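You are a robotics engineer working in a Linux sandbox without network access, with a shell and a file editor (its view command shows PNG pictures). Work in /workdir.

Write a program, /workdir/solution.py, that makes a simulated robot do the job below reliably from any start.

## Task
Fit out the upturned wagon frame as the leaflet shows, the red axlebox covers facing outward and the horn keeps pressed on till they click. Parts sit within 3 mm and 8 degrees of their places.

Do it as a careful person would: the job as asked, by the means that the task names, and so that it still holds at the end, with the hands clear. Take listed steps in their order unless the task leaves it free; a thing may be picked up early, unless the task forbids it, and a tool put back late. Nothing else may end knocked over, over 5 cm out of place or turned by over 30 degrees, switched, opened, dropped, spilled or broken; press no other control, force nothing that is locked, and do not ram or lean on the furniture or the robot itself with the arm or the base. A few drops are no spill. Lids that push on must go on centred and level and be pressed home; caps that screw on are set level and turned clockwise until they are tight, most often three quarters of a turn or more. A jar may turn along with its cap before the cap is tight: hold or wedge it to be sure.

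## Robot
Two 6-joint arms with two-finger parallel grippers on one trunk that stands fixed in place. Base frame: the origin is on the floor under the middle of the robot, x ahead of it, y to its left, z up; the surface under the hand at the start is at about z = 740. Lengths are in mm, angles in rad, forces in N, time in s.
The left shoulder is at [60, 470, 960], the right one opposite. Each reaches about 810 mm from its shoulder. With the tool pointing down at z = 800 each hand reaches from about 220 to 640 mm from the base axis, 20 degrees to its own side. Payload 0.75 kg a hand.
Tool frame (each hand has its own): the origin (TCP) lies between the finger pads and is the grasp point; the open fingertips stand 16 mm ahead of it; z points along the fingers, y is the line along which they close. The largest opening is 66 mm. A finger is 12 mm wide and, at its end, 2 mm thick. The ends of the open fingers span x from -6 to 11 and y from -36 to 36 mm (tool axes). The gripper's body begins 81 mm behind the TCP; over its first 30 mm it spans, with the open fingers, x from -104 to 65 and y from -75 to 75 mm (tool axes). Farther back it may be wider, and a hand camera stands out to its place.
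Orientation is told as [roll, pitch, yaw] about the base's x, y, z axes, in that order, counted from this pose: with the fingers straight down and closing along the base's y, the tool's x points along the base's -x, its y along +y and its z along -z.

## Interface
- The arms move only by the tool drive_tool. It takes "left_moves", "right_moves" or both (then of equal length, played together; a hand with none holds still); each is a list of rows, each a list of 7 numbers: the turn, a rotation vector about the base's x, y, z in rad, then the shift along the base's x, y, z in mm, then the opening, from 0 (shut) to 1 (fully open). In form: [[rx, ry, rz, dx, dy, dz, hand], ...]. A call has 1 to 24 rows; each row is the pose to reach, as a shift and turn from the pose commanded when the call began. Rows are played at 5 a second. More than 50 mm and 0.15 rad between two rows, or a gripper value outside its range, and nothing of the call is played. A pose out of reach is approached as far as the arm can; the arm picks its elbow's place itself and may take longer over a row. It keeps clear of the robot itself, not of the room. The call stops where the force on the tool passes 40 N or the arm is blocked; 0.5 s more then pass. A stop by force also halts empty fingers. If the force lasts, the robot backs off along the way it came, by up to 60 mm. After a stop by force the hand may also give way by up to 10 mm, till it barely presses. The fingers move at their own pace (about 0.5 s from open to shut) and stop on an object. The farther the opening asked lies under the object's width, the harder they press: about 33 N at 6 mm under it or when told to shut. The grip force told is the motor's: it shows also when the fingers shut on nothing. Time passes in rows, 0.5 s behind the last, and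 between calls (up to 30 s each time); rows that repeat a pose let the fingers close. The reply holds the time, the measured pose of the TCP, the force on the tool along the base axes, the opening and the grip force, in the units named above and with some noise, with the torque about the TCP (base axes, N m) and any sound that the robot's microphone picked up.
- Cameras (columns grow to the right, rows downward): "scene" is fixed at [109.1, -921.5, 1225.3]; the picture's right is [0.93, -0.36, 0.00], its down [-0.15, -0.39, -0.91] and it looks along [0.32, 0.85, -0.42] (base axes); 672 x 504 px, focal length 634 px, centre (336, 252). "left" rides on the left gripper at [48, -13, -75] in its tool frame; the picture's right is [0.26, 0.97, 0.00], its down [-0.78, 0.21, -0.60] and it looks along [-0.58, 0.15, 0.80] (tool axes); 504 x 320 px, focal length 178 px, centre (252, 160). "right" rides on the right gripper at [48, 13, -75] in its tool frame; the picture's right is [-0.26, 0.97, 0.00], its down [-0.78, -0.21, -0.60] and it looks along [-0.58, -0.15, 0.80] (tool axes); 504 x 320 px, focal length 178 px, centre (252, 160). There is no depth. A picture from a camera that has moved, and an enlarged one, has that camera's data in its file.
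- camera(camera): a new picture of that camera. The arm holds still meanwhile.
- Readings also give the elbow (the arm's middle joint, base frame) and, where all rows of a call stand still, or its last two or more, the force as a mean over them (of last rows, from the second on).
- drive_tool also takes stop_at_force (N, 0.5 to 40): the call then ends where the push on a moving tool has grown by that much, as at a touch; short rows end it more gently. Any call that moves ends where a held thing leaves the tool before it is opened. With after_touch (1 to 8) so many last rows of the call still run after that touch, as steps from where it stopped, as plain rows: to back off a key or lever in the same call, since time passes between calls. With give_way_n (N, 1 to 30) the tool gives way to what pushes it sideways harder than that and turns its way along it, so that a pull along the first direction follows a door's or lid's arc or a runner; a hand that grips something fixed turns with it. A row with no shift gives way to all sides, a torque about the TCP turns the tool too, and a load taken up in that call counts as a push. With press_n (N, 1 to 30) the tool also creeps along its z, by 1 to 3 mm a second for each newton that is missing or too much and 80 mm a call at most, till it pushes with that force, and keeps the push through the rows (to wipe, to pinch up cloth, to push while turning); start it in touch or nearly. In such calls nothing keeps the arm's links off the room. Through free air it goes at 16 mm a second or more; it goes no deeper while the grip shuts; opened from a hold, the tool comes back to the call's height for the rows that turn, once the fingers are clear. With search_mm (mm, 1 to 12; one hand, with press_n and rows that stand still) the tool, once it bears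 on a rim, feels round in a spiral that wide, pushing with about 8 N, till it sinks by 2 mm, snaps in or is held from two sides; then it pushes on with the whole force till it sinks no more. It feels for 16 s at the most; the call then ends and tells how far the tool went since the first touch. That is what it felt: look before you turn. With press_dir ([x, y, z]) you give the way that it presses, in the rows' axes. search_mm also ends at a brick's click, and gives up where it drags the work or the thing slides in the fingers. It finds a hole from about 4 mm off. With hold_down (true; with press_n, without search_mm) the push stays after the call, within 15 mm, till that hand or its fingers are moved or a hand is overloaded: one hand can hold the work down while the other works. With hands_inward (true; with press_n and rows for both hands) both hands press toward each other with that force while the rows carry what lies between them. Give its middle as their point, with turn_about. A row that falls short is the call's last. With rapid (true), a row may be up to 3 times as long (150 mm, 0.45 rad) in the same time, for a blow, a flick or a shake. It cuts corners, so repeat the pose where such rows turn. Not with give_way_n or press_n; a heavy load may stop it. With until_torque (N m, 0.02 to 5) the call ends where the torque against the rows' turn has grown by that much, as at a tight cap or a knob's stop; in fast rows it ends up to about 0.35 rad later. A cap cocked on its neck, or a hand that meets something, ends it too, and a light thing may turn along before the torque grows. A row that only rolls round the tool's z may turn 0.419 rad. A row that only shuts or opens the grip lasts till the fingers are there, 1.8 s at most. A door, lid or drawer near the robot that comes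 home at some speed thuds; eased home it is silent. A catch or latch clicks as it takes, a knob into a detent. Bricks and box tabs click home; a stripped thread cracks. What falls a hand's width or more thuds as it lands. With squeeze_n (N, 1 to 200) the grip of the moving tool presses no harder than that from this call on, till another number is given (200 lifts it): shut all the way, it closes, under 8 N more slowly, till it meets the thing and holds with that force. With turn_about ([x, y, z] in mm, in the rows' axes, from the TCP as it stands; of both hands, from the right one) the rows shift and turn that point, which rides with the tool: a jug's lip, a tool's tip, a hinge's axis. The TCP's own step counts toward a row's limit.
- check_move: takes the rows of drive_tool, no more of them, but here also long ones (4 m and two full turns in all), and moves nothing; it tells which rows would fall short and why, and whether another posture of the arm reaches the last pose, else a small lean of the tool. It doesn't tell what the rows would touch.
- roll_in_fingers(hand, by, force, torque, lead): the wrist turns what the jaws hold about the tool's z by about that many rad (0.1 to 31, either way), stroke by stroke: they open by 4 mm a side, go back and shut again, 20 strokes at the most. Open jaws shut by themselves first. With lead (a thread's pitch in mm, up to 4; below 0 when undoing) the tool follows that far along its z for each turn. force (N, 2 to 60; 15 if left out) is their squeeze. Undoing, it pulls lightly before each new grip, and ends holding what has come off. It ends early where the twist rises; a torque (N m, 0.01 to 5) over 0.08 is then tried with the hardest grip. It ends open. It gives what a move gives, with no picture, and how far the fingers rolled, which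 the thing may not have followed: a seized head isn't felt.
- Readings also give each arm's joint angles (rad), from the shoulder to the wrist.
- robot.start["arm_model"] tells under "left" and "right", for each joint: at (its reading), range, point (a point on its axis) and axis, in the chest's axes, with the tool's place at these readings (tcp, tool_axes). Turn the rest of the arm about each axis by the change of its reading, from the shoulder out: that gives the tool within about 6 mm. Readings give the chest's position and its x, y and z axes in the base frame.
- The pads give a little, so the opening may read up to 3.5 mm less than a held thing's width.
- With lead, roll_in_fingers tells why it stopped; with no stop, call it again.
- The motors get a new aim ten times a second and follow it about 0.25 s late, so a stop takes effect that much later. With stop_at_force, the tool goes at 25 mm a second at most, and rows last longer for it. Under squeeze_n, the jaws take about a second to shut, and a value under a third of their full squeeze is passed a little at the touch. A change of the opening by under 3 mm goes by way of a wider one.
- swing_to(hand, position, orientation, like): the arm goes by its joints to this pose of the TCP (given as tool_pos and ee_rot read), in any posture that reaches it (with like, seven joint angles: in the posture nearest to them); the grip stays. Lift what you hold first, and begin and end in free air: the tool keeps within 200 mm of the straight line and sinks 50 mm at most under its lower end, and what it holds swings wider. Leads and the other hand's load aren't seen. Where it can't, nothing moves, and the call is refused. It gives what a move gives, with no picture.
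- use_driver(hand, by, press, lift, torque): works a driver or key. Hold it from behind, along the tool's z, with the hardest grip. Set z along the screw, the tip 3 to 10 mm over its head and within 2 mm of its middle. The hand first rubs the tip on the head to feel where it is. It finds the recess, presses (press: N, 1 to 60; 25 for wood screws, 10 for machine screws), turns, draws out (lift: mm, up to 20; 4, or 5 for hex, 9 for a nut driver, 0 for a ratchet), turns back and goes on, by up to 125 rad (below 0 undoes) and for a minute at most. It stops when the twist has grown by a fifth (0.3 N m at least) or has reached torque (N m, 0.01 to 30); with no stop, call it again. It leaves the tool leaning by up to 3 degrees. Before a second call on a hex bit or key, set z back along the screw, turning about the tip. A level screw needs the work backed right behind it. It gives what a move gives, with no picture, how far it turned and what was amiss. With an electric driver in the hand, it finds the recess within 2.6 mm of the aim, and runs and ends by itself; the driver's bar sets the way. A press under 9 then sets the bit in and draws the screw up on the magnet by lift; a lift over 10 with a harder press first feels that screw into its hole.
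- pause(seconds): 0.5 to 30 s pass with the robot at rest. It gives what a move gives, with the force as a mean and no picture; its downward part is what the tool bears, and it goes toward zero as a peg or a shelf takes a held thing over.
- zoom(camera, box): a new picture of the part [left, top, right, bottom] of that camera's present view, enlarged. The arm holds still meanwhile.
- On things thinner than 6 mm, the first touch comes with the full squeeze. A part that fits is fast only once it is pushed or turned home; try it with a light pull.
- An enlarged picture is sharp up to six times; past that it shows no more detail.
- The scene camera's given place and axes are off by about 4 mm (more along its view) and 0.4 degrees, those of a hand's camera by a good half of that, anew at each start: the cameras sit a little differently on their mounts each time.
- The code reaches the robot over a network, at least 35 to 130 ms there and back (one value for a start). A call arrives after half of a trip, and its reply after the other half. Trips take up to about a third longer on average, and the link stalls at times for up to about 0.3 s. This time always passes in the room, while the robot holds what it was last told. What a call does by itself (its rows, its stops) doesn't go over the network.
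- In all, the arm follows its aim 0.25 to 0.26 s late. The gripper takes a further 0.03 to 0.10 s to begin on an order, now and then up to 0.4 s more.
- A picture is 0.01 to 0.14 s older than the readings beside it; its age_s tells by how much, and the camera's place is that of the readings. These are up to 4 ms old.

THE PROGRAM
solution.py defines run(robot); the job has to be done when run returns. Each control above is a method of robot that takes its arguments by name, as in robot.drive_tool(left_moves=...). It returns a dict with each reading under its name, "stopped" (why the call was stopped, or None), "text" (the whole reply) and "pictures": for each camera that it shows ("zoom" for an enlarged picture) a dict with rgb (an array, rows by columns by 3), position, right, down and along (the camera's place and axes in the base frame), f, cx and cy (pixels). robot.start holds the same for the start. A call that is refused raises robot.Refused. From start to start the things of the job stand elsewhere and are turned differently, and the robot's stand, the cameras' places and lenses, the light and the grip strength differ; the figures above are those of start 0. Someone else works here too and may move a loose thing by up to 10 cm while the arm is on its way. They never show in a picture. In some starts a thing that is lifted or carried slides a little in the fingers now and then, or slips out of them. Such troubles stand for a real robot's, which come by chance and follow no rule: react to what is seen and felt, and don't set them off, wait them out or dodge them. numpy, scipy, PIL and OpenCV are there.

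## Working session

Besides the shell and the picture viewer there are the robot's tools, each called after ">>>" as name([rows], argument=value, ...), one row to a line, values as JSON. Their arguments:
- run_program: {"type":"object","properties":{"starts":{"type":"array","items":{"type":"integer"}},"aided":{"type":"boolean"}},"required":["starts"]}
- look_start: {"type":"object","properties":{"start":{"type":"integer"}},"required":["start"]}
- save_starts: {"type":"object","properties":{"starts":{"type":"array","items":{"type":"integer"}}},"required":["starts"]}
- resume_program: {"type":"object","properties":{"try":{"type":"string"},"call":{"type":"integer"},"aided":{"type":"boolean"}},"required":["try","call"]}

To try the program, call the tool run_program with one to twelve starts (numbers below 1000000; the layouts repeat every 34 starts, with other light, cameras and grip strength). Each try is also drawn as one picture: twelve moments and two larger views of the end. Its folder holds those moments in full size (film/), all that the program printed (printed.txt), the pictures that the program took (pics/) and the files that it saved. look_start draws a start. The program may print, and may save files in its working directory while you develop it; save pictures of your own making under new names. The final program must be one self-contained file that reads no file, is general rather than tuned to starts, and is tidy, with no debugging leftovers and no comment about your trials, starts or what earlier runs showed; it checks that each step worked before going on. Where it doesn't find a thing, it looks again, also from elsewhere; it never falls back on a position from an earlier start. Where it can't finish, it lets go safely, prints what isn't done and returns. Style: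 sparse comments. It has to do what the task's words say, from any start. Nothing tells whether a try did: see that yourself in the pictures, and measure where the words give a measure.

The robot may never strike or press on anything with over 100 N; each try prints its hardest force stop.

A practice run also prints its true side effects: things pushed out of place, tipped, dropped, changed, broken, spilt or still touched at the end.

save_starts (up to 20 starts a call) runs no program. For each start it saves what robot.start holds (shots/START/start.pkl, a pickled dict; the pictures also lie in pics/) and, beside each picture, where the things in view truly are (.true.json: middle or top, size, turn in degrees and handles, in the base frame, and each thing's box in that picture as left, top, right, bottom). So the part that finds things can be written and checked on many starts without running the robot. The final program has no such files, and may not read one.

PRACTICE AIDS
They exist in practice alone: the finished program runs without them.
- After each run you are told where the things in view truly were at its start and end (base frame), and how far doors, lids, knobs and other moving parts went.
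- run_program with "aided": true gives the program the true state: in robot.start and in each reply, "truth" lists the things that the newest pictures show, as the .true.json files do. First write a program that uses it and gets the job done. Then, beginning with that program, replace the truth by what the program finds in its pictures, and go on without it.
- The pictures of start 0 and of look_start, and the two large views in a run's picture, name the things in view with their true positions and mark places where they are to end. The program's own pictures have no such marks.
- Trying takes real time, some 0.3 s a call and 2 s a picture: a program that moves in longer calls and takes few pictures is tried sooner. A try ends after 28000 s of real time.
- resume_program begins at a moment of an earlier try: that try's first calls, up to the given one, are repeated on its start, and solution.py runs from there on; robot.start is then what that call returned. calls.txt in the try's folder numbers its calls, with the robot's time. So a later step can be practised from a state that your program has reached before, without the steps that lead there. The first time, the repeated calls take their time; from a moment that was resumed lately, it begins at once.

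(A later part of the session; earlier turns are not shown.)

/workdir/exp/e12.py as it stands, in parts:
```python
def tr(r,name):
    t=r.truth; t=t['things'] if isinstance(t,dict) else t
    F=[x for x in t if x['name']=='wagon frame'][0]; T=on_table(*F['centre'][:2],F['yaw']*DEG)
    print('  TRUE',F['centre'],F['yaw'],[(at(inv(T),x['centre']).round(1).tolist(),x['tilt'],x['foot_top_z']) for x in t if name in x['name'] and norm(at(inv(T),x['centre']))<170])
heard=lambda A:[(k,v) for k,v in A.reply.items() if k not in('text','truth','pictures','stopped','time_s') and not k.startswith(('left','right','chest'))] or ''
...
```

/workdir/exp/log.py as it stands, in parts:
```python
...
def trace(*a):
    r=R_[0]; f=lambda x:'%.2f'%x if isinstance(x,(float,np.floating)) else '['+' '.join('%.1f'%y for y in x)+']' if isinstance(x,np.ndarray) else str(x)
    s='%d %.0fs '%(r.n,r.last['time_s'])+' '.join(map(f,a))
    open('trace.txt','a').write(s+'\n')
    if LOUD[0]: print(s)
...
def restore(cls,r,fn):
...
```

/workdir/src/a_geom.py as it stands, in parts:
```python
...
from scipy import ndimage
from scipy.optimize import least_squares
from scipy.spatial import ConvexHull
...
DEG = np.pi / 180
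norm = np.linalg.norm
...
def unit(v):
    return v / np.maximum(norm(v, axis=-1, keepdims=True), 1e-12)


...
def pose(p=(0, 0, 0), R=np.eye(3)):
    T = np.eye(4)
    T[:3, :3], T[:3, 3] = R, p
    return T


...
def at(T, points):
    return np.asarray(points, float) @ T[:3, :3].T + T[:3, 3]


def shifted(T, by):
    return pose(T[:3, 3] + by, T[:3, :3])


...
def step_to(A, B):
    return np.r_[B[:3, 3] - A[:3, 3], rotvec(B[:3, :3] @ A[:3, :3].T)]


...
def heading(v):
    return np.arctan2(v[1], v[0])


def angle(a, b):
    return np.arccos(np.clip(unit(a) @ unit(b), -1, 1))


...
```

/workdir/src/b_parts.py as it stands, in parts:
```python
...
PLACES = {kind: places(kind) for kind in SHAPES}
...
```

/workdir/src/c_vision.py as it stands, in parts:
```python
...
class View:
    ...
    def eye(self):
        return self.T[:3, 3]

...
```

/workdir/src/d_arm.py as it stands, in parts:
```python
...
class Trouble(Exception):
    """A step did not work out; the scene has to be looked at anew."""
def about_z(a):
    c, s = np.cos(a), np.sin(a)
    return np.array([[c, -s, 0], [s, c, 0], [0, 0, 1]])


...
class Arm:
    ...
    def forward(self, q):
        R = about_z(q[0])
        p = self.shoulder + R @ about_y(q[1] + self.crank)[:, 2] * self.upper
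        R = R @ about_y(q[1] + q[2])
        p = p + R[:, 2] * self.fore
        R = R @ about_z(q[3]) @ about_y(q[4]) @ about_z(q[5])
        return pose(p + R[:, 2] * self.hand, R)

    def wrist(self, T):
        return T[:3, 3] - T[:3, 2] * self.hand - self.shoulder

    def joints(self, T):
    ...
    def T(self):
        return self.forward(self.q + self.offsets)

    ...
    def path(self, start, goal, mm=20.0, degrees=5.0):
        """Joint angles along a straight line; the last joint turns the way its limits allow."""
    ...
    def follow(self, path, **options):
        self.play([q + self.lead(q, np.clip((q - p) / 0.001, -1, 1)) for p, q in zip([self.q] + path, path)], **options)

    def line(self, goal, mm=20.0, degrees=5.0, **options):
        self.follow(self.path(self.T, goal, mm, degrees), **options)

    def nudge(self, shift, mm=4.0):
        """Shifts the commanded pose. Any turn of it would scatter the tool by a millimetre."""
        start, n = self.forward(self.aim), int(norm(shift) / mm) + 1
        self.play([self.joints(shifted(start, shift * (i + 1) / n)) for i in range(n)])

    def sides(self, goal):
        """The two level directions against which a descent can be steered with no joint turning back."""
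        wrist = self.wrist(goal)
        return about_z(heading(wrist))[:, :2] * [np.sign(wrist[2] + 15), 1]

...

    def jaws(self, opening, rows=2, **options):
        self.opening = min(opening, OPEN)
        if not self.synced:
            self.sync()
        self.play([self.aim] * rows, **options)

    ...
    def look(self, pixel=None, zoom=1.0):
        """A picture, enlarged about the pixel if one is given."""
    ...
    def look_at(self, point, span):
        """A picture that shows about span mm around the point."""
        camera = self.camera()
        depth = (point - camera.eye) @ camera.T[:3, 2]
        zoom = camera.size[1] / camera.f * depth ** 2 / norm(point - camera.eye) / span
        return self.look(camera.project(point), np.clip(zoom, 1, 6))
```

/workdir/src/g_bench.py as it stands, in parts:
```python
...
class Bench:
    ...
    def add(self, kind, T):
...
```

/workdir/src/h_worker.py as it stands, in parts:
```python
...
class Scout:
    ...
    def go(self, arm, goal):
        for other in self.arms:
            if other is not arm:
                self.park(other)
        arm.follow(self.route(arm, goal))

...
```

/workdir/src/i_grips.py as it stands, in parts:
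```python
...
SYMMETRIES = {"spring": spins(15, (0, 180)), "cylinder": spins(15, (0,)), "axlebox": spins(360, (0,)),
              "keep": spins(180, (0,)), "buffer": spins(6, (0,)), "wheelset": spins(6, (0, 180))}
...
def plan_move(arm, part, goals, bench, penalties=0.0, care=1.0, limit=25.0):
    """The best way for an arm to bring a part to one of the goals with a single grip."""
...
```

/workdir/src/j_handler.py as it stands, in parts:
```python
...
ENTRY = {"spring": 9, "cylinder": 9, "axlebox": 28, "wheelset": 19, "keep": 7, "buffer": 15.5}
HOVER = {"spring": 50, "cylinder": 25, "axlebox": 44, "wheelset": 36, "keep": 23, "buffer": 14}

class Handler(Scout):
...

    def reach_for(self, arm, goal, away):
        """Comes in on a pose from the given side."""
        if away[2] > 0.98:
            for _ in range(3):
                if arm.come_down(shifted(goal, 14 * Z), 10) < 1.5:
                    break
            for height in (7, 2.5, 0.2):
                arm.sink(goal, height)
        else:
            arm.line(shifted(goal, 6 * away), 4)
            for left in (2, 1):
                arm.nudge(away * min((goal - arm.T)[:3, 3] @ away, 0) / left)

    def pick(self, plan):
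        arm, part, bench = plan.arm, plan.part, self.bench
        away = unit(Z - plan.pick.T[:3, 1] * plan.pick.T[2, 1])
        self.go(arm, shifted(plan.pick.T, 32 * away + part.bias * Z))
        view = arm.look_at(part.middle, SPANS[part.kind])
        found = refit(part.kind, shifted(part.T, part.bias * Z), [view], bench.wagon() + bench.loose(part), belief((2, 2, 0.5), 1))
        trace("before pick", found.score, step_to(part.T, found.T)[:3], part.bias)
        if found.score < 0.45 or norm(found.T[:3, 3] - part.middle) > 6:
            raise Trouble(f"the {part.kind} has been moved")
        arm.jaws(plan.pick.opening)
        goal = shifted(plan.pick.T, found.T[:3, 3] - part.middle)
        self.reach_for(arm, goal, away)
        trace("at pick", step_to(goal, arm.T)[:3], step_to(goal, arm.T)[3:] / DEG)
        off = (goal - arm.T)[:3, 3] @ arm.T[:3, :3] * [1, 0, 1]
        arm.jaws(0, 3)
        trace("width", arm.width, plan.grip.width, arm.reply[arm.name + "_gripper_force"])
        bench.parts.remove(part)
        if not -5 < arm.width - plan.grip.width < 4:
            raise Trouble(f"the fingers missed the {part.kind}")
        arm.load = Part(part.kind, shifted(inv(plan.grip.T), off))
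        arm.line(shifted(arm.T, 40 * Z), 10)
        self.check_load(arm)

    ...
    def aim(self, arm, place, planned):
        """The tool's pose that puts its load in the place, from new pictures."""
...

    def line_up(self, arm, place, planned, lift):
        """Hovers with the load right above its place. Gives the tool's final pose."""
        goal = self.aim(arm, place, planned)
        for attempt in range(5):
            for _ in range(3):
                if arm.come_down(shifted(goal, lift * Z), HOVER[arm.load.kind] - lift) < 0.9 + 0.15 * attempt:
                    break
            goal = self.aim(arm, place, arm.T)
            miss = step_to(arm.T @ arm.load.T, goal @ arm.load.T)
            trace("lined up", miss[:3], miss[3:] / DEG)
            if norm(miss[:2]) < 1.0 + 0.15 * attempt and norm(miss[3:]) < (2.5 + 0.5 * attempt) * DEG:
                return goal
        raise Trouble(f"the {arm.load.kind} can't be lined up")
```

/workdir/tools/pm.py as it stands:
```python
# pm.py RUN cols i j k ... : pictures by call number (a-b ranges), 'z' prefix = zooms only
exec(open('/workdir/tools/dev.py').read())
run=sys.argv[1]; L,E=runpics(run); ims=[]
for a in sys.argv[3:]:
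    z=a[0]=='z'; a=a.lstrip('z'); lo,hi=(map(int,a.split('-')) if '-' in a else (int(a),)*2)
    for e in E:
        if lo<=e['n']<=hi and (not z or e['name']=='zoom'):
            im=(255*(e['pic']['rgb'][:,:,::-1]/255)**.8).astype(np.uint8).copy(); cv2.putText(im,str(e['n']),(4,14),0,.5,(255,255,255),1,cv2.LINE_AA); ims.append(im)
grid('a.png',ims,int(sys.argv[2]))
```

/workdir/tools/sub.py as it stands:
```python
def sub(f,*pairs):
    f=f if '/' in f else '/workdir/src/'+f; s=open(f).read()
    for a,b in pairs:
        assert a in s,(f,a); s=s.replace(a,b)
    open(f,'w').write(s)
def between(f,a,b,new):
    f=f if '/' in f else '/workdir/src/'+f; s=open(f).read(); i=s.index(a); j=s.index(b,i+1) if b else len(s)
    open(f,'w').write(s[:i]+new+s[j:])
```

>>> resume_program(try="023_start9", call=190, aided=true)

```text
start 9: the program ran to its end; ended at 379 s after 157 calls; force stops 0; side effects: none; picture: runs/025_start9/film.png
truly, at the start (base frame, mm): wagon frame middle [454.0, -66.0, 774.0], turned -85.0 degrees; axle spring middle [523.0, -253.0, 749.0], turned -1.0 degrees; axlebox middle [370.0, -495.0, 750.0], turned 1.0 degrees; buffer middle [403.0, 329.0, 762.0], turned 0.0 degrees; axle spring middle [572.0, -371.0, 759.0], turned 169.0 degrees; axlebox middle [613.0, -238.0, 750.0], turned -114.0 degrees; buffer middle [404.0, 234.0, 762.0], turned 0.0 degrees; axle spring middle [459.0, -334.0, 759.0], turned 148.0 degrees; axlebox middle [743.0, -314.0, 750.0], turned 136.0 degrees; buffer middle [461.0, 344.0, 762.0], turned -180.0 degrees; axle spring middle [385.0, -359.0, 759.0], turned -126.0 degrees; axlebox middle [674.0, -227.0, 750.0], turned 74.0 degrees; buffer middle [462.0, 249.0, 762.0], turned -180.0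 degrees; wheelset middle [588.0, 338.0, 781.0], turned -90.0 degrees; wheelset middle [588.0, 238.0, 781.0], turned -90.0 degrees; brake cylinder middle [624.0, -453.0, 771.0], turned 103.0 degrees
truly, at the end (base frame, mm): wagon frame middle [456.0, -70.0, 774.0], turned -85.0 degrees; axlebox middle [395.0, -140.0, 790.0], turned -86.0 degrees; buffer middle [400.0, 71.0, 756.0], turned 150.0 degrees; axle spring middle [572.0, -371.0, 759.0], turned 169.0 degrees; buffer middle [404.0, 234.0, 762.0], turned 0.0 degrees; axlebox middle [743.0, -314.0, 750.0], turned 136.0 degrees; axle spring middle [385.0, -359.0, 759.0], turned -126.0 degrees; wheelset middle [588.0, 338.0, 781.0], turned -90.0 degrees; wheelset middle [588.0, 238.0, 781.0], turned -90.0 degrees; brake cylinder middle [624.0, -453.0, 771.0], turned 103.0 degrees; horn keep middle [636.0, -291.0, 756.0], turned 161.0 degrees; horn keep middle [648.0, -354.0, 756.0], turned 163.0 degrees; horn keep middle [370.0, -296.0, 752.0], turned 120.0 degrees; horn keep middle [396.0, -140.0, 807.0], turned -86.0 degrees; wheel board middle [523.0, 287.0, 747.0], turned -90.0 degrees; axlebox board middle [530.0, -375.0, 748.0], turned -90.0 degrees
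spring [0. 0. 0. 0.] tilts 1 0
[ 0.7 -0.3  8.3] 3.8 [ 0.2 -0.7  4.6] 3.0 [-0.1 -0.7  2.4] 3.9 [ 0.1 -0.5 -0.8] 6.5 
  TRUE [454.0, -66.0, 774.0] -85.0 [([65.5, -66.0, 31.0], 2, [762.0, 780.0])]
  TRUE [454.0, -66.0, 774.0] -85.0 [([65.5, -66.0, 31.0], 0, [762.0, 780.0])]
seen 0.8589317602040817 [-65.43  66.35  31.4 ]
axlebox [6.5 1.  inf 0.4] tilts 0 0
[-0.5  0.3 27.7] 1.9 [ 0.7  0.6 26.6] 3.5 [ 0.5  0.3 21.6] 3.7 [-0.2 -0.3 18.9] 3.0 [-0.6 -0.1 15.3] 4.0 [-0.5 -0.2 11.4] 3.9 [-0.4 -0.4  8.3] 3.0 [-0.5 -0.2  5.8] 2.9 [-0.6 -0.3  3.2] 4.0 [-0.  -0.2  0.8] 5.8 
  TRUE [454.0, -66.0, 774.0] -85.0 [([65.4, -67.0, 50.0], 0, [780.0, 800.0])]
  TRUE [454.0, -66.0, 774.0] -85.0 [([65.4, -67.0, 50.0], 0, [780.0, 800.0])]
seen 0.8770778053690474 [-65.1   65.77  50.86]
keep [1.4 1.3 1.5 0. ] tilts 0 0
[ 0.6 -0.3  6. ] 4.1 [ 0.4 -0.8  4. ] 2.7 [ 0.2 -0.4  1.8] 3.4 [-0.1 -0.3 -0.1] 4.9 [('heard', 'snap')][-0.1 -0.3 -0.2] 10.9 [ 0.  -0.2 -0.3] 15.7 [ 0.1 -0.2 -0.3] 19.3 [ 0.2 -0.2 -0.4] 22.9 [ 0.2 -0.2 -0.7] 24.7 
  TRUE [454.0, -66.0, 774.0] -85.0 [([65.5, -66.0, 67.0], 0, [801.0, 813.0])]
  TRUE [454.0, -66.0, 774.0] -85.0 [([65.5, -66.0, 67.0], 0, [801.0, 813.0])]
seen 0.8058755810970734 [-65.22  66.12  67.07]
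314
buffer [0. 0. 0. 0.] tilts 1 0
331
[20.76 -0.04 -1.67]
[16.8 -0.3 -1.8] 10.0 [14.8 -0.7 -2.2] 12.0 [14.5 -0.8 -2. ] 16.0 [14.3 -0.9 -3. ] 17.0 [13.2 -2.  -4.4] 18.0 [13.  -2.3 -4.7] 22.0 [10.7 -3.6 -4.6] 25.0 [ 8.2 -4.5 -4.3] 24.0   TRUE [456.0, -69.0, 774.0] -85.0 [([-146.3, -42.4, 16.0], 101, [739.0, 774.0])]
  TRUE [456.0, -70.0, 774.0] -85.0 [([-145.3, -43.5, 16.0], 101, [737.0, 774.0])]
cpu 4
```

```bash
cd /workdir && export OMP_NUM_THREADS=1; grep -E "down|lined" runs/025_start9/trace.txt | cut -d' ' -f3- | tr '\n' ';'; echo; awk '$1>314' runs/025_start9/trace.txt; python tools/pm.py 025_start9 3 z315-350 344
```

```text
down [-1.1 0.7 -1.2] 416.22 22.86;down [-0.6 -1.2 -0.4] 469.71 32.60;down [-0.1 -0.4 0.2] 469.71 32.60;lined up [-0.3 0.2 -10.9] [0.1 -0.1 0.0];down [-1.1 0.3 -0.7] 307.95 13.77;down [-0.8 0.3 -0.7] 470.83 69.96;lined up [0.8 0.0 -28.9] [0.4 -0.4 -0.1];down [0.3 0.7 0.1] 434.63 12.27;down [0.5 0.5 -0.6] 477.26 67.27;lined up [-0.1 -1.0 -8.4] [-0.1 -0.5 -0.1];down [0.5 -0.1 -0.3] 476.73 67.28;lined up [-0.4 -0.4 -8.8] [0.5 0.7 0.4];down [0.4 0.5 -0.2] 362.38 26.64;
317 351s before pick 0.85 [0.2 0.4 -0.1] -0.35
322 356s down [0.4 0.5 -0.2] 362.38 26.64
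325 359s at pick [-1.0 -0.3 -0.8] [0.1 0.3 0.2]
326 360s width 15.20 16 25.00
328 362s in hand 0.88 [0.1 0.0 -0.3] [-0.1 0.8 0.5]
331 365s frame 0.83 [-0.3 -0.2 -1.0] [0.1 -0.1 0.4]
331 365s in hand 0.87 [-0.0 -0.0 -0.0] [-0.2 -0.0 0.1]
331 365s saved S3
335 369s frame 0.80 [-0.1 0.3 -0.8] [0.1 -0.1 0.0]
335 369s in hand 0.85 [0.0 -0.0 -0.0] [-0.1 0.1 -0.1]
```

View /workdir/tmp/a.png

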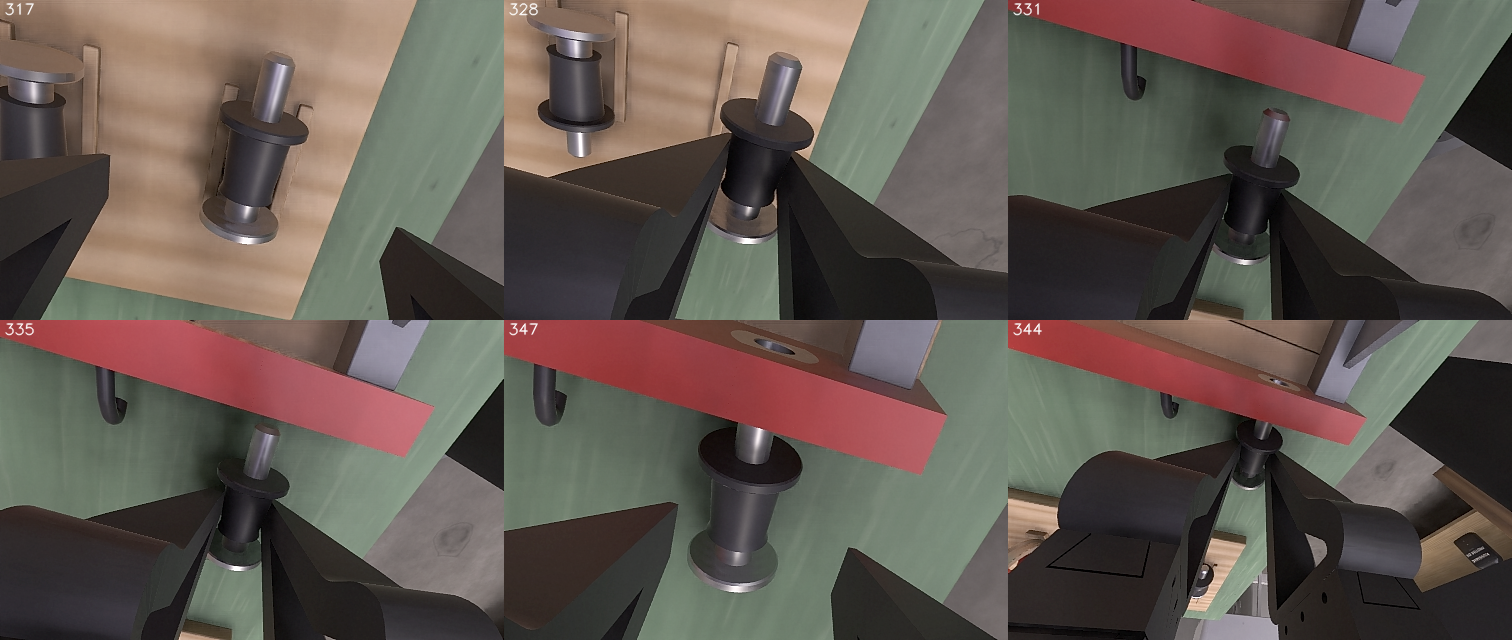

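```bash
cd /workdir && export OMP_NUM_THREADS=1 && python - <<'E'
exec(open('tools/sub.py').read())
sub('a_geom.py',('import least_squares','import least_squares, nnls'))
between('d_arm.py','    def sides','    def jaws','''    def course(self, goal, way):
        """The directions in which the three big joints carry the tool as it goes this way, and the slant
        that keeps all three of them turning."""
        q = self.joints(goal)
        levers = unit(np.array([self.wrist(self.forward(q + 1e-4 * e)) - self.wrist(goal) for e in np.eye(6)[:3]])).T
        shares = np.linalg.solve(levers, way)
        levers *= np.where(shares > [0.02, -0.1, -0.1], 1, -1)
        slanted = levers @ np.maximum(abs(shares), (0.16, 0.45, 0.45))
        return levers, slanted / (slanted @ way) - way

    def creep(self, goal, way, gain=0.7, most=15.0):
        """A step toward the goal in which no joint turns back against its friction. Gives its length along the way."""
        levers, miss = self.course(goal, way)[0], (goal - self.T)[:3, 3]
        wanted = way * np.clip(miss @ way, 0, most) + np.clip(gain * (miss - way * (miss @ way)), -3.5, 3.5)
        step = levers @ nnls(levers, wanted)[0]
        self.nudge(step)
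        return step @ way

    def glide(self, goal, way, length=14.0):
        """Comes in on the goal with the play of all joints taken up. Tells how far beside it the tool ends."""
        slant = self.course(goal, way)[1]
        gate, next_ = (self.joints(shifted(goal, -way * (length - d) - slant * (min(length, 16) - d))) for d in (0, 1))
        turning = np.clip((next_ - gate) / 0.0002, -1, 1)
        run_up = gate - turning * [0.006, 0.016, 0.016, 0.004, 0.02, 0]
        self.follow(self.path(self.T, self.forward(run_up)) + list(np.linspace(run_up, gate, 5)[1:] - self.offsets))
        for left in (24, 14, 9, 5, 2, 0):
            if left < length - 2:
                self.creep(shifted(goal, -way * left - slant * min(0.85 * left, 14)), way, 0.75)
        miss = (self.T - goal)[:3, 3]
        trace("glided", miss @ about_z(heading(self.wrist(goal))), norm(self.wrist(goal)))
        return norm(np.cross(miss, way))

''')
between('j_handler.py','    def reach_for','    def pick','''    def reach_for(self, arm, goal, way):
        for _ in range(3):
            if arm.glide(shifted(goal, -14 * way), way, 10) < 1.5:
                break
        for left in (7, 2.5, 0.2):
            arm.creep(shifted(goal, -left * way), way)

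''')
sub('j_handler.py',('self.reach_for(arm, goal, away)','self.reach_for(arm, goal, -away)'))
between('j_handler.py','    def line_up',None,'''    def line_up(self, arm, place, planned, way):
        """Brings the load to the mouth of its place. Gives the tool's final pose."""
        kind = arm.load.kind
        goal, mouth = self.aim(arm, place, planned), ENTRY[kind] + 2
        for attempt in range(5):
            for _ in range(3):
                if arm.glide(shifted(goal, -mouth * way), way, HOVER[kind] - mouth) < 0.9 + 0.15 * attempt:
                    break
            goal = self.aim(arm, place, arm.T)
            miss = step_to(arm.T @ arm.load.T, goal @ arm.load.T)
            trace("lined up", miss[:3], miss[3:] / DEG)
            if norm(np.cross(miss[:3], way)) < 1.1 + 0.15 * attempt and norm(miss[3:]) < (2.5 + 0.5 * attempt) * DEG:
                return goal
        raise Trouble(f"the {kind} can't be lined up")
''')
sub('j_handler.py',('"buffer": 14}','"buffer": 33}'))
E
sed -n '1,/^def main/p' exp/e12.py | head -n -1 >> exp/log.py
cat > exp/e15.py <<'E'
def main(r):
    J=restore(Handler,r,'023_start9/S'); B=J.bench; A=J.arms[0]; kind='buffer'
    for i in sorted(range(4),key=lambda i:norm((B.frame@PLACES[kind][i])[:3,3]-A.shoulder))[1::-1]:
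        place=PLACES[kind][i]; plan=min([plan_move(A,p,B.frame@place@SYMMETRIES[kind],B) for p in B.parts if p.kind==kind],key=lambda p:p.cost)
        print(plan.cost,'tilts %.0f %.0f'%(angle(plan.pick.T[:3,2],-Z)/DEG,angle(plan.put.T[:3,2],-Z)/DEG))
        J.pick(plan); way=-(B.frame@place)[:3,2]; R=B.frame[:3,:3]
        J.go(A,shifted(plan.put.T,-33*way+10*Z)); goal=J.line_up(A,place,plan.put.T,way); print(((A.T-goal)[:3,3]@R).round(1))
        for k in range(9):
            A.creep(shifted(goal,10*way),way,.4,3); print(((A.T-goal)[:3,3]@R).round(1),-(A.force@way).round(),heard(A),end='')
        A.look(); tr(r,kind); A.jaws(30); A.load=None; A.line(shifted(A.T,45*Z),10); A.look_at(at(B.frame,place[:3,3]),70); tr(r,kind); B.fitted.add((kind,i))
E
python build.py exp/log.py exp/e15.py
```

```text
(no output)
```

>>> resume_program(try="023_start9", call=190, aided=true)

```text
start 9: the program ran to its end; ended at 288 s after 79 calls; force stops 0; side effects: none; picture: runs/026_start9/film.png
truly, at the start (base frame, mm): wagon frame middle [454.0, -66.0, 774.0], turned -85.0 degrees; axle spring middle [523.0, -253.0, 749.0], turned -1.0 degrees; axlebox middle [370.0, -495.0, 750.0], turned 1.0 degrees; buffer middle [403.0, 329.0, 762.0], turned 0.0 degrees; axle spring middle [572.0, -371.0, 759.0], turned 169.0 degrees; axlebox middle [613.0, -238.0, 750.0], turned -114.0 degrees; buffer middle [404.0, 234.0, 762.0], turned 0.0 degrees; axle spring middle [459.0, -334.0, 759.0], turned 148.0 degrees; axlebox middle [743.0, -314.0, 750.0], turned 136.0 degrees; buffer middle [461.0, 344.0, 762.0], turned -180.0 degrees; axle spring middle [385.0, -359.0, 759.0], turned -126.0 degrees; axlebox middle [674.0, -227.0, 750.0], turned 74.0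 degrees; buffer middle [462.0, 249.0, 762.0], turned -180.0 degrees; wheelset middle [588.0, 338.0, 781.0], turned -90.0 degrees; wheelset middle [588.0, 238.0, 781.0], turned -90.0 degrees; brake cylinder middle [624.0, -453.0, 771.0], turned 103.0 degrees
truly, at the end (base frame, mm): wagon frame middle [454.0, -67.0, 774.0], turned -85.0 degrees; axlebox middle [370.0, -495.0, 750.0], turned 1.0 degrees; buffer middle [487.0, 71.0, 759.0], turned 170.0 degrees; axle spring middle [572.0, -371.0, 759.0], turned 169.0 degrees; axlebox middle [613.0, -238.0, 750.0], turned -114.0 degrees; buffer middle [399.0, 64.0, 759.0], turned 83.0 degrees; axlebox middle [743.0, -314.0, 750.0], turned 136.0 degrees; buffer middle [461.0, 344.0, 762.0], turned -180.0 degrees; axle spring middle [385.0, -359.0, 759.0], turned -126.0 degrees; wheelset middle [588.0, 338.0, 781.0], turned -90.0 degrees; wheelset middle [588.0, 238.0, 781.0], turned -90.0 degrees; brake cylinder middle [624.0, -453.0, 771.0], turned 103.0 degrees; horn keep middle [636.0, -291.0, 756.0], turned 161.0 degrees; horn keep middle [648.0, -354.0, 756.0], turned 163.0 degrees; horn keep middle [370.0, -296.0, 752.0], turned 120.0 degrees; horn keep middle [495.0, -535.0, 746.0], turned 98.0 degrees
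0.3261211990413913 tilts 1 18
[17.   0.1 -0.7]
[13.3 -0.7  0.8] 11.0 [12.8 -0.9 -0.8] 16.0 [12.6 -1.  -0.9] 17.0 [12.4 -1.2 -1.9] 19.0 [12.3 -1.8 -2.6] 20.0 [ 5.2 -0.6 -1.3] 14.0 [ 3.3 -0.8 -1.4] 17.0 [ 1.3 -0.7 -1.1] 19.0 [-0.4 -0.6 -0.6] 19.0   TRUE [454.0, -66.0, 774.0] -85.0 [([-134.6, 44.9, 19.0], 93, [743.0, 775.0])]
  TRUE [454.0, -66.0, 774.0] -85.0 [([-133.6, 44.8, 19.0], 93, [743.0, 775.0])]
0.0027562577435849334 tilts 1 0
[16.5 -0.2 -0. ]
[12.8 -0.1  0.5] 11.0 [ 9.9 -0.4 -0.1] 11.0 [7.3 0.2 0.5] 11.0 [3.9 0.  0.3] 11.0 [ 0.3 -0.   0.1] 12.0 [ 0.2 -0.4 -0.1] 16.0 [ 0.  -0.9 -0.2] 19.0 [-0.2 -1.2 -0.3] 23.0 [-0.5 -1.3 -0.6] 26.0   TRUE [454.0, -67.0, 774.0] -85.0 [([-134.6, 44.9, 19.0], 94, [743.0, 775.0]), ([-134.3, -43.5, 19.0], 91, [747.0, 772.0])]
  TRUE [454.0, -67.0, 774.0] -85.0 [([-134.6, 44.9, 19.0], 94, [743.0, 775.0]), ([-135.3, -43.4, 19.0], 93, [746.0, 773.0])]
cpu 2
```

```bash
cd /workdir && grep -E "glided|lined|at pick" runs/026_start9/trace.txt | cut -d' ' -f3- | tr '\n' ';'
```

```text
glided [0.3 -0.2 0.1] 362.57;at pick [-0.1 0.3 0.0] [0.2 -0.0 0.2];glided [-0.6 0.7 -0.3] 512.72;lined up [1.5 -17.8 1.6] [1.4 0.1 -0.2];glided [0.1 -0.4 -0.6] 515.67;lined up [1.7 -16.9 0.7] [-0.2 0.1 0.2];glided [0.5 0.1 0.5] 407.97;at pick [-0.3 0.3 0.9] [0.2 0.1 -0.0];glided [0.6 -0.3 -0.2] 503.06;lined up [1.4 -16.4 0.0] [0.1 0.0 0.1];
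```

```bash
cd /workdir; grep -l -i "drag\|headstock\|119" exp/e*.py; cat exp/e8.py; for r in 015_start10 016_start10; do echo $r; cut -c1-220 runs/$r/printed.txt | head -24; done
```

```text
exp/e5.py
def main(r):
    AA=[Arm(r,'right'),Arm(r,'left')]; rng=np.random.default_rng(0); D=[]
    P=[(440,-90,850),(390,260,850)]
    for A,p in zip(AA,P): A.line(pose(p,DOWN),35)
    def f(A):
        d=A.lead(A.q,1)-A.lead(A.q,0); d=d*[1.3,1,-1,0,0,0]
        return A.wrist(A.forward(A.q+d))-A.wrist(A.forward(A.q))
    for tag,amps in [('a',[1.2,1.1,1,.9,.5]),('b',[1.6,1.4,1.2,1,.6]),('c',[2,1.8,1.6,1.4,1.2,1,.6]),('d',[1.2,1.2,1.2,1.2,.6]),('e',[1.3,1.3,.6]),('f',[1.1,1,.5])]:
        r.drive_tool(**{A.name+'_moves':[[*(rng.normal(size=3)*.03),0,0,0,1]] for A in AA})
        c=np.zeros(3); E=[]
        for i in range(11):
            c2=rng.normal(size=3)*2.5
            rep=r.drive_tool(**{A.name+'_moves':[[0,0,0,*(c2-c+f(A)*a*(-1)**k),1] for k,a in enumerate(amps+[0]) for _ in range(1+(tag=='f'))] for A in AA}); c=c2
            for A in AA: A.note(rep)
            if i: E.append([np.r_[about_z(A.q[0]).T@(A.T[:3,3]-c),about_z(A.q[0]).T@rotvec(A.T[:3,:3]@DOWN)*1e3] for A in AA])
        D.append((tag,np.array(E))); print(tag,*np.std(E,0))
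    pickle.dump(D,open('D.pkl','wb'))
015_start10
016_start10
```

```bash
cd /workdir && cat exp/e2.py exp/e3.py; for r in 006_start1 007_start13; do echo $r; cut -c1-200 runs/$r/printed.txt | head -14; done
```

```text
def proj(c,P):
    d=np.array(P,float)-c['position']; return np.array([c['cx']+c['f']*(d@c['right'])/(d@c['along']),c['cy']+c['f']*(d@c['down'])/(d@c['along'])])
def main(b):
    T=b.r.start['truth']; sc=b.r.start['pictures']['scene']
    fr=[t for t in T if t['name']=='wagon frame'][0]; c=np.array(fr['centre'])
    r=b.call('check_move',right_moves=[[0,0,0,500,0,0,1]]); print(r['text'])
    r=b.call('swing_to',hand='left',position=[300,650,1050],orientation=[0,0,0]); print(r['left_tool_pos'],r['left_ee_rot'],r['time_s'])
    r=b.call('swing_to',hand='right',position=[300,-650,1050],orientation=[0,0,0]); print(r['right_tool_pos'],r['right_ee_rot'],r['time_s'])
    b.tag='scene'
    b.cam('scene')
    b.zoom('scene',proj(sc,c),3.5)
    a=np.radians(fr['yaw']);u=np.array([np.cos(a),np.sin(a),0])
    for s in(-1,1): b.zoom('scene',proj(sc,c+s*u*60),6)
    rng=np.random.default_rng(1)
    for h,sg in(('right',-1),('left',1)):
        b.tag='cal'
        b.go(h,(330,sg*250,980))
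        for i in range(16):
            while True:
                p=np.array([rng.uniform(340,470),c[1]+rng.uniform(-130,130),rng.uniform(845,930)])
                R=Rot.from_euler('xyz',[rng.uniform(-15,15),rng.uniform(-25,10),rng.uniform(-130,130)],degrees=True).as_matrix()@DOWN
                w=p-R[:,2]*200-[60,sg*470,960]
                v=R.T@(c-p)-[48,0,-75]; v/=np.linalg.norm(v)
                az=np.arctan2(w[1],w[0]); ya=np.arctan2(-R[1,0],-R[0,0])
                if np.linalg.norm(w)<590 and v@[-.3,0,.954]>.9 and abs(ya-az)<2.4: break
            b.go(h,p,R,hold=2)
            b.cam(h)
        b.go(h,(330,sg*250,980))
        b.go(h,(300,sg*550,1000))
    print(sum(l.get('dt',0) for l in LOG))
def proj(c,P):
    d=np.array(P,float)-c['position']; return np.array([c['cx']+c['f']*(d@c['right'])/(d@c['along']),c['cy']+c['f']*(d@c['down'])/(d@c['along'])])
OFF={'right':np.radians([.59,-.06,.23,-1.05,2.06,-2.66]),'left':np.radians([1.06,-.03,-.04,-2.22,3.28,-1.16])}
CO={'right':[.8,-3.3,-1.8],'left':[.7,.6,-2.9]}
def main(b):
    sc=b.r.start['pictures']['scene']
    if sc['position'][1]<0:
        h='right'
        b.go('left',(200,650,1050))
        for a in (-100,-55,-10,35,80,125,170):
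            b.go(h,(345,-150,1020),(0,0,a),it=2)
            b.tag='grip'
            b.zoom('scene',proj(sc,(345,-150,1090)),2.6)
            b.zoom('scene',proj(sc,(345,-150,1045)),6)
        b.go(h,(345,-150,1020),(0,0,50))
        b.go(h,(300,-450,1020))
        for h in('right','left'):
            b.go(h,(400,100 if h=='left' else -100,1000))
            b.go(h,(590,0,930),(0,-35,0))
            b.tag='fing'
            for o in(1,.75,.5,.25,0):
                b.hand(h,o); b.rel(h,(0,0,0),hold=1); b.cam(h); b.zoom(h,(252,150),2.5); print(b.last[h+'_gripper_width'],b.last[h+'_gripper_force'],end='; ')
            b.go(h,(300,450 if h=='left' else -450,1020))
        return
    for h,name,P,yaws in[('right','keep',(364,-99,746),(-60,10,70,140)),('right','box',(312,-188,750),(-80,-30,20,70,120,170)),('right','cyl',(406,-362,771),(-40,60,140)),('right','spring',(509,-285,759),(-40,50,130)),
          ('left','spring',(340,40,749),(-140,-50,40)),('left','buffer',(329,221,762),(-160,-100,-40,20,80)),('left','wheel',(513,221,781),(-140,-90,-40,10))]:
        b.tag=name
        c0=b.r.start['pictures'][h];p0,R0=pose(b.r.start,h)
        if h=='left' and name=='spring': b.go('right',(300,-450,950))
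        b.go(h,np.array(P)+[0,0,130])
        for k,a in enumerate(yaws):
            R=Rot.from_euler('xyz',[0,-25*(k%2) if abs(a)<110 else 0,a],degrees=True).as_matrix()@DOWN
            p=np.array(P)+[0,0,75 if name=='wheel' else 55 if name=='cyl' else 45]+R[:,0]*[1,1,0]*(15+30*(R[2,0]!=0))
            p,R=fk(h,ik(h,p,R)-OFF[h])
            b.go(h,p,R,it=2,hold=2); b.rel(h,(0,0,0),hold=2)
            p,R=fk(h,ik(h,*b.pose(h))+OFF[h])
            c=dict(c0,position=p+R@(R0.T@(c0['position']-p0)+CO[h]),**{k:R@R0.T@c0[k] for k in('right','down','along')})
            b.zoom(h,proj(c,P),{'wheel':1.6,'cyl':3.5,'spring':6,'box':6}.get(name,4.5))
        b.rel(h,(0,0,100))
006_start1
0.9000000000000057
1.0999999999999943
007_start13
2 /workdir/runs/007_start13
(0, 0, 100) [-0.97 -1.9   3.3 ] True 4 [ 0.03 -0.2   0.4 ] [-0.11 -0.12  0.14]
(0, 0, 70) [ 0.63 -0.9   3.  ] True 3 [ 0.23 -0.2   0.1 ] [ 0.   -0.11  0.08]
(2, 0, 70) [1.13 0.4  2.7 ] False 6 [-0.37 -0.2  -2.3 ] [ 0.   -0.17 -0.09]
(2, -2, 70) [-0.77 -1.9   3.6 ] False 6 [ 1.23 -0.5   4.1 ] [-0.17 -0.17  0.2 ]
(1, -1, 71) [0.43 0.1  2.2 ] False 6 [-0.17  0.2   0.2 ] [-0.   -0.    0.03]
(0, 0, 60) [ 1.83 -1.4   3.  ] False 6 [-0.37 -0.1   0.9 ] [-0.    0.23  0.03]
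(0, 0, 40) [ 1.53 -1.2   4.  ] False 6 [-0.87  1.5  -2.1 ] [ 0.28  0.23 -0.09]
12.2 [ 3.3 -4.2  5.5]
[ 1.83 -1.8   8.3  -0.01 -0.01  0.01] [ 12.4 -14.5 -14.8] 11.9
[ 3.63 -3.8  14.4  -0.02 -0.02  0.02] [  6.3  -8.3 -18.6] 11.9
```

```bash
cd /workdir; ls; wc -l src/*.py exp/log.py
```

```text
build.py
exp
pics
runs
shots
solution.py
src
start0
tmp
tools
  198 src/a_geom.py
  110 src/b_parts.py
  277 src/c_vision.py
  227 src/d_arm.py
   54 src/e_calibration.py
  270 src/f_finding.py
   81 src/g_bench.py
  209 src/h_worker.py
   96 src/i_grips.py
   89 src/j_handler.py
   61 exp/log.py
 1672 total
```

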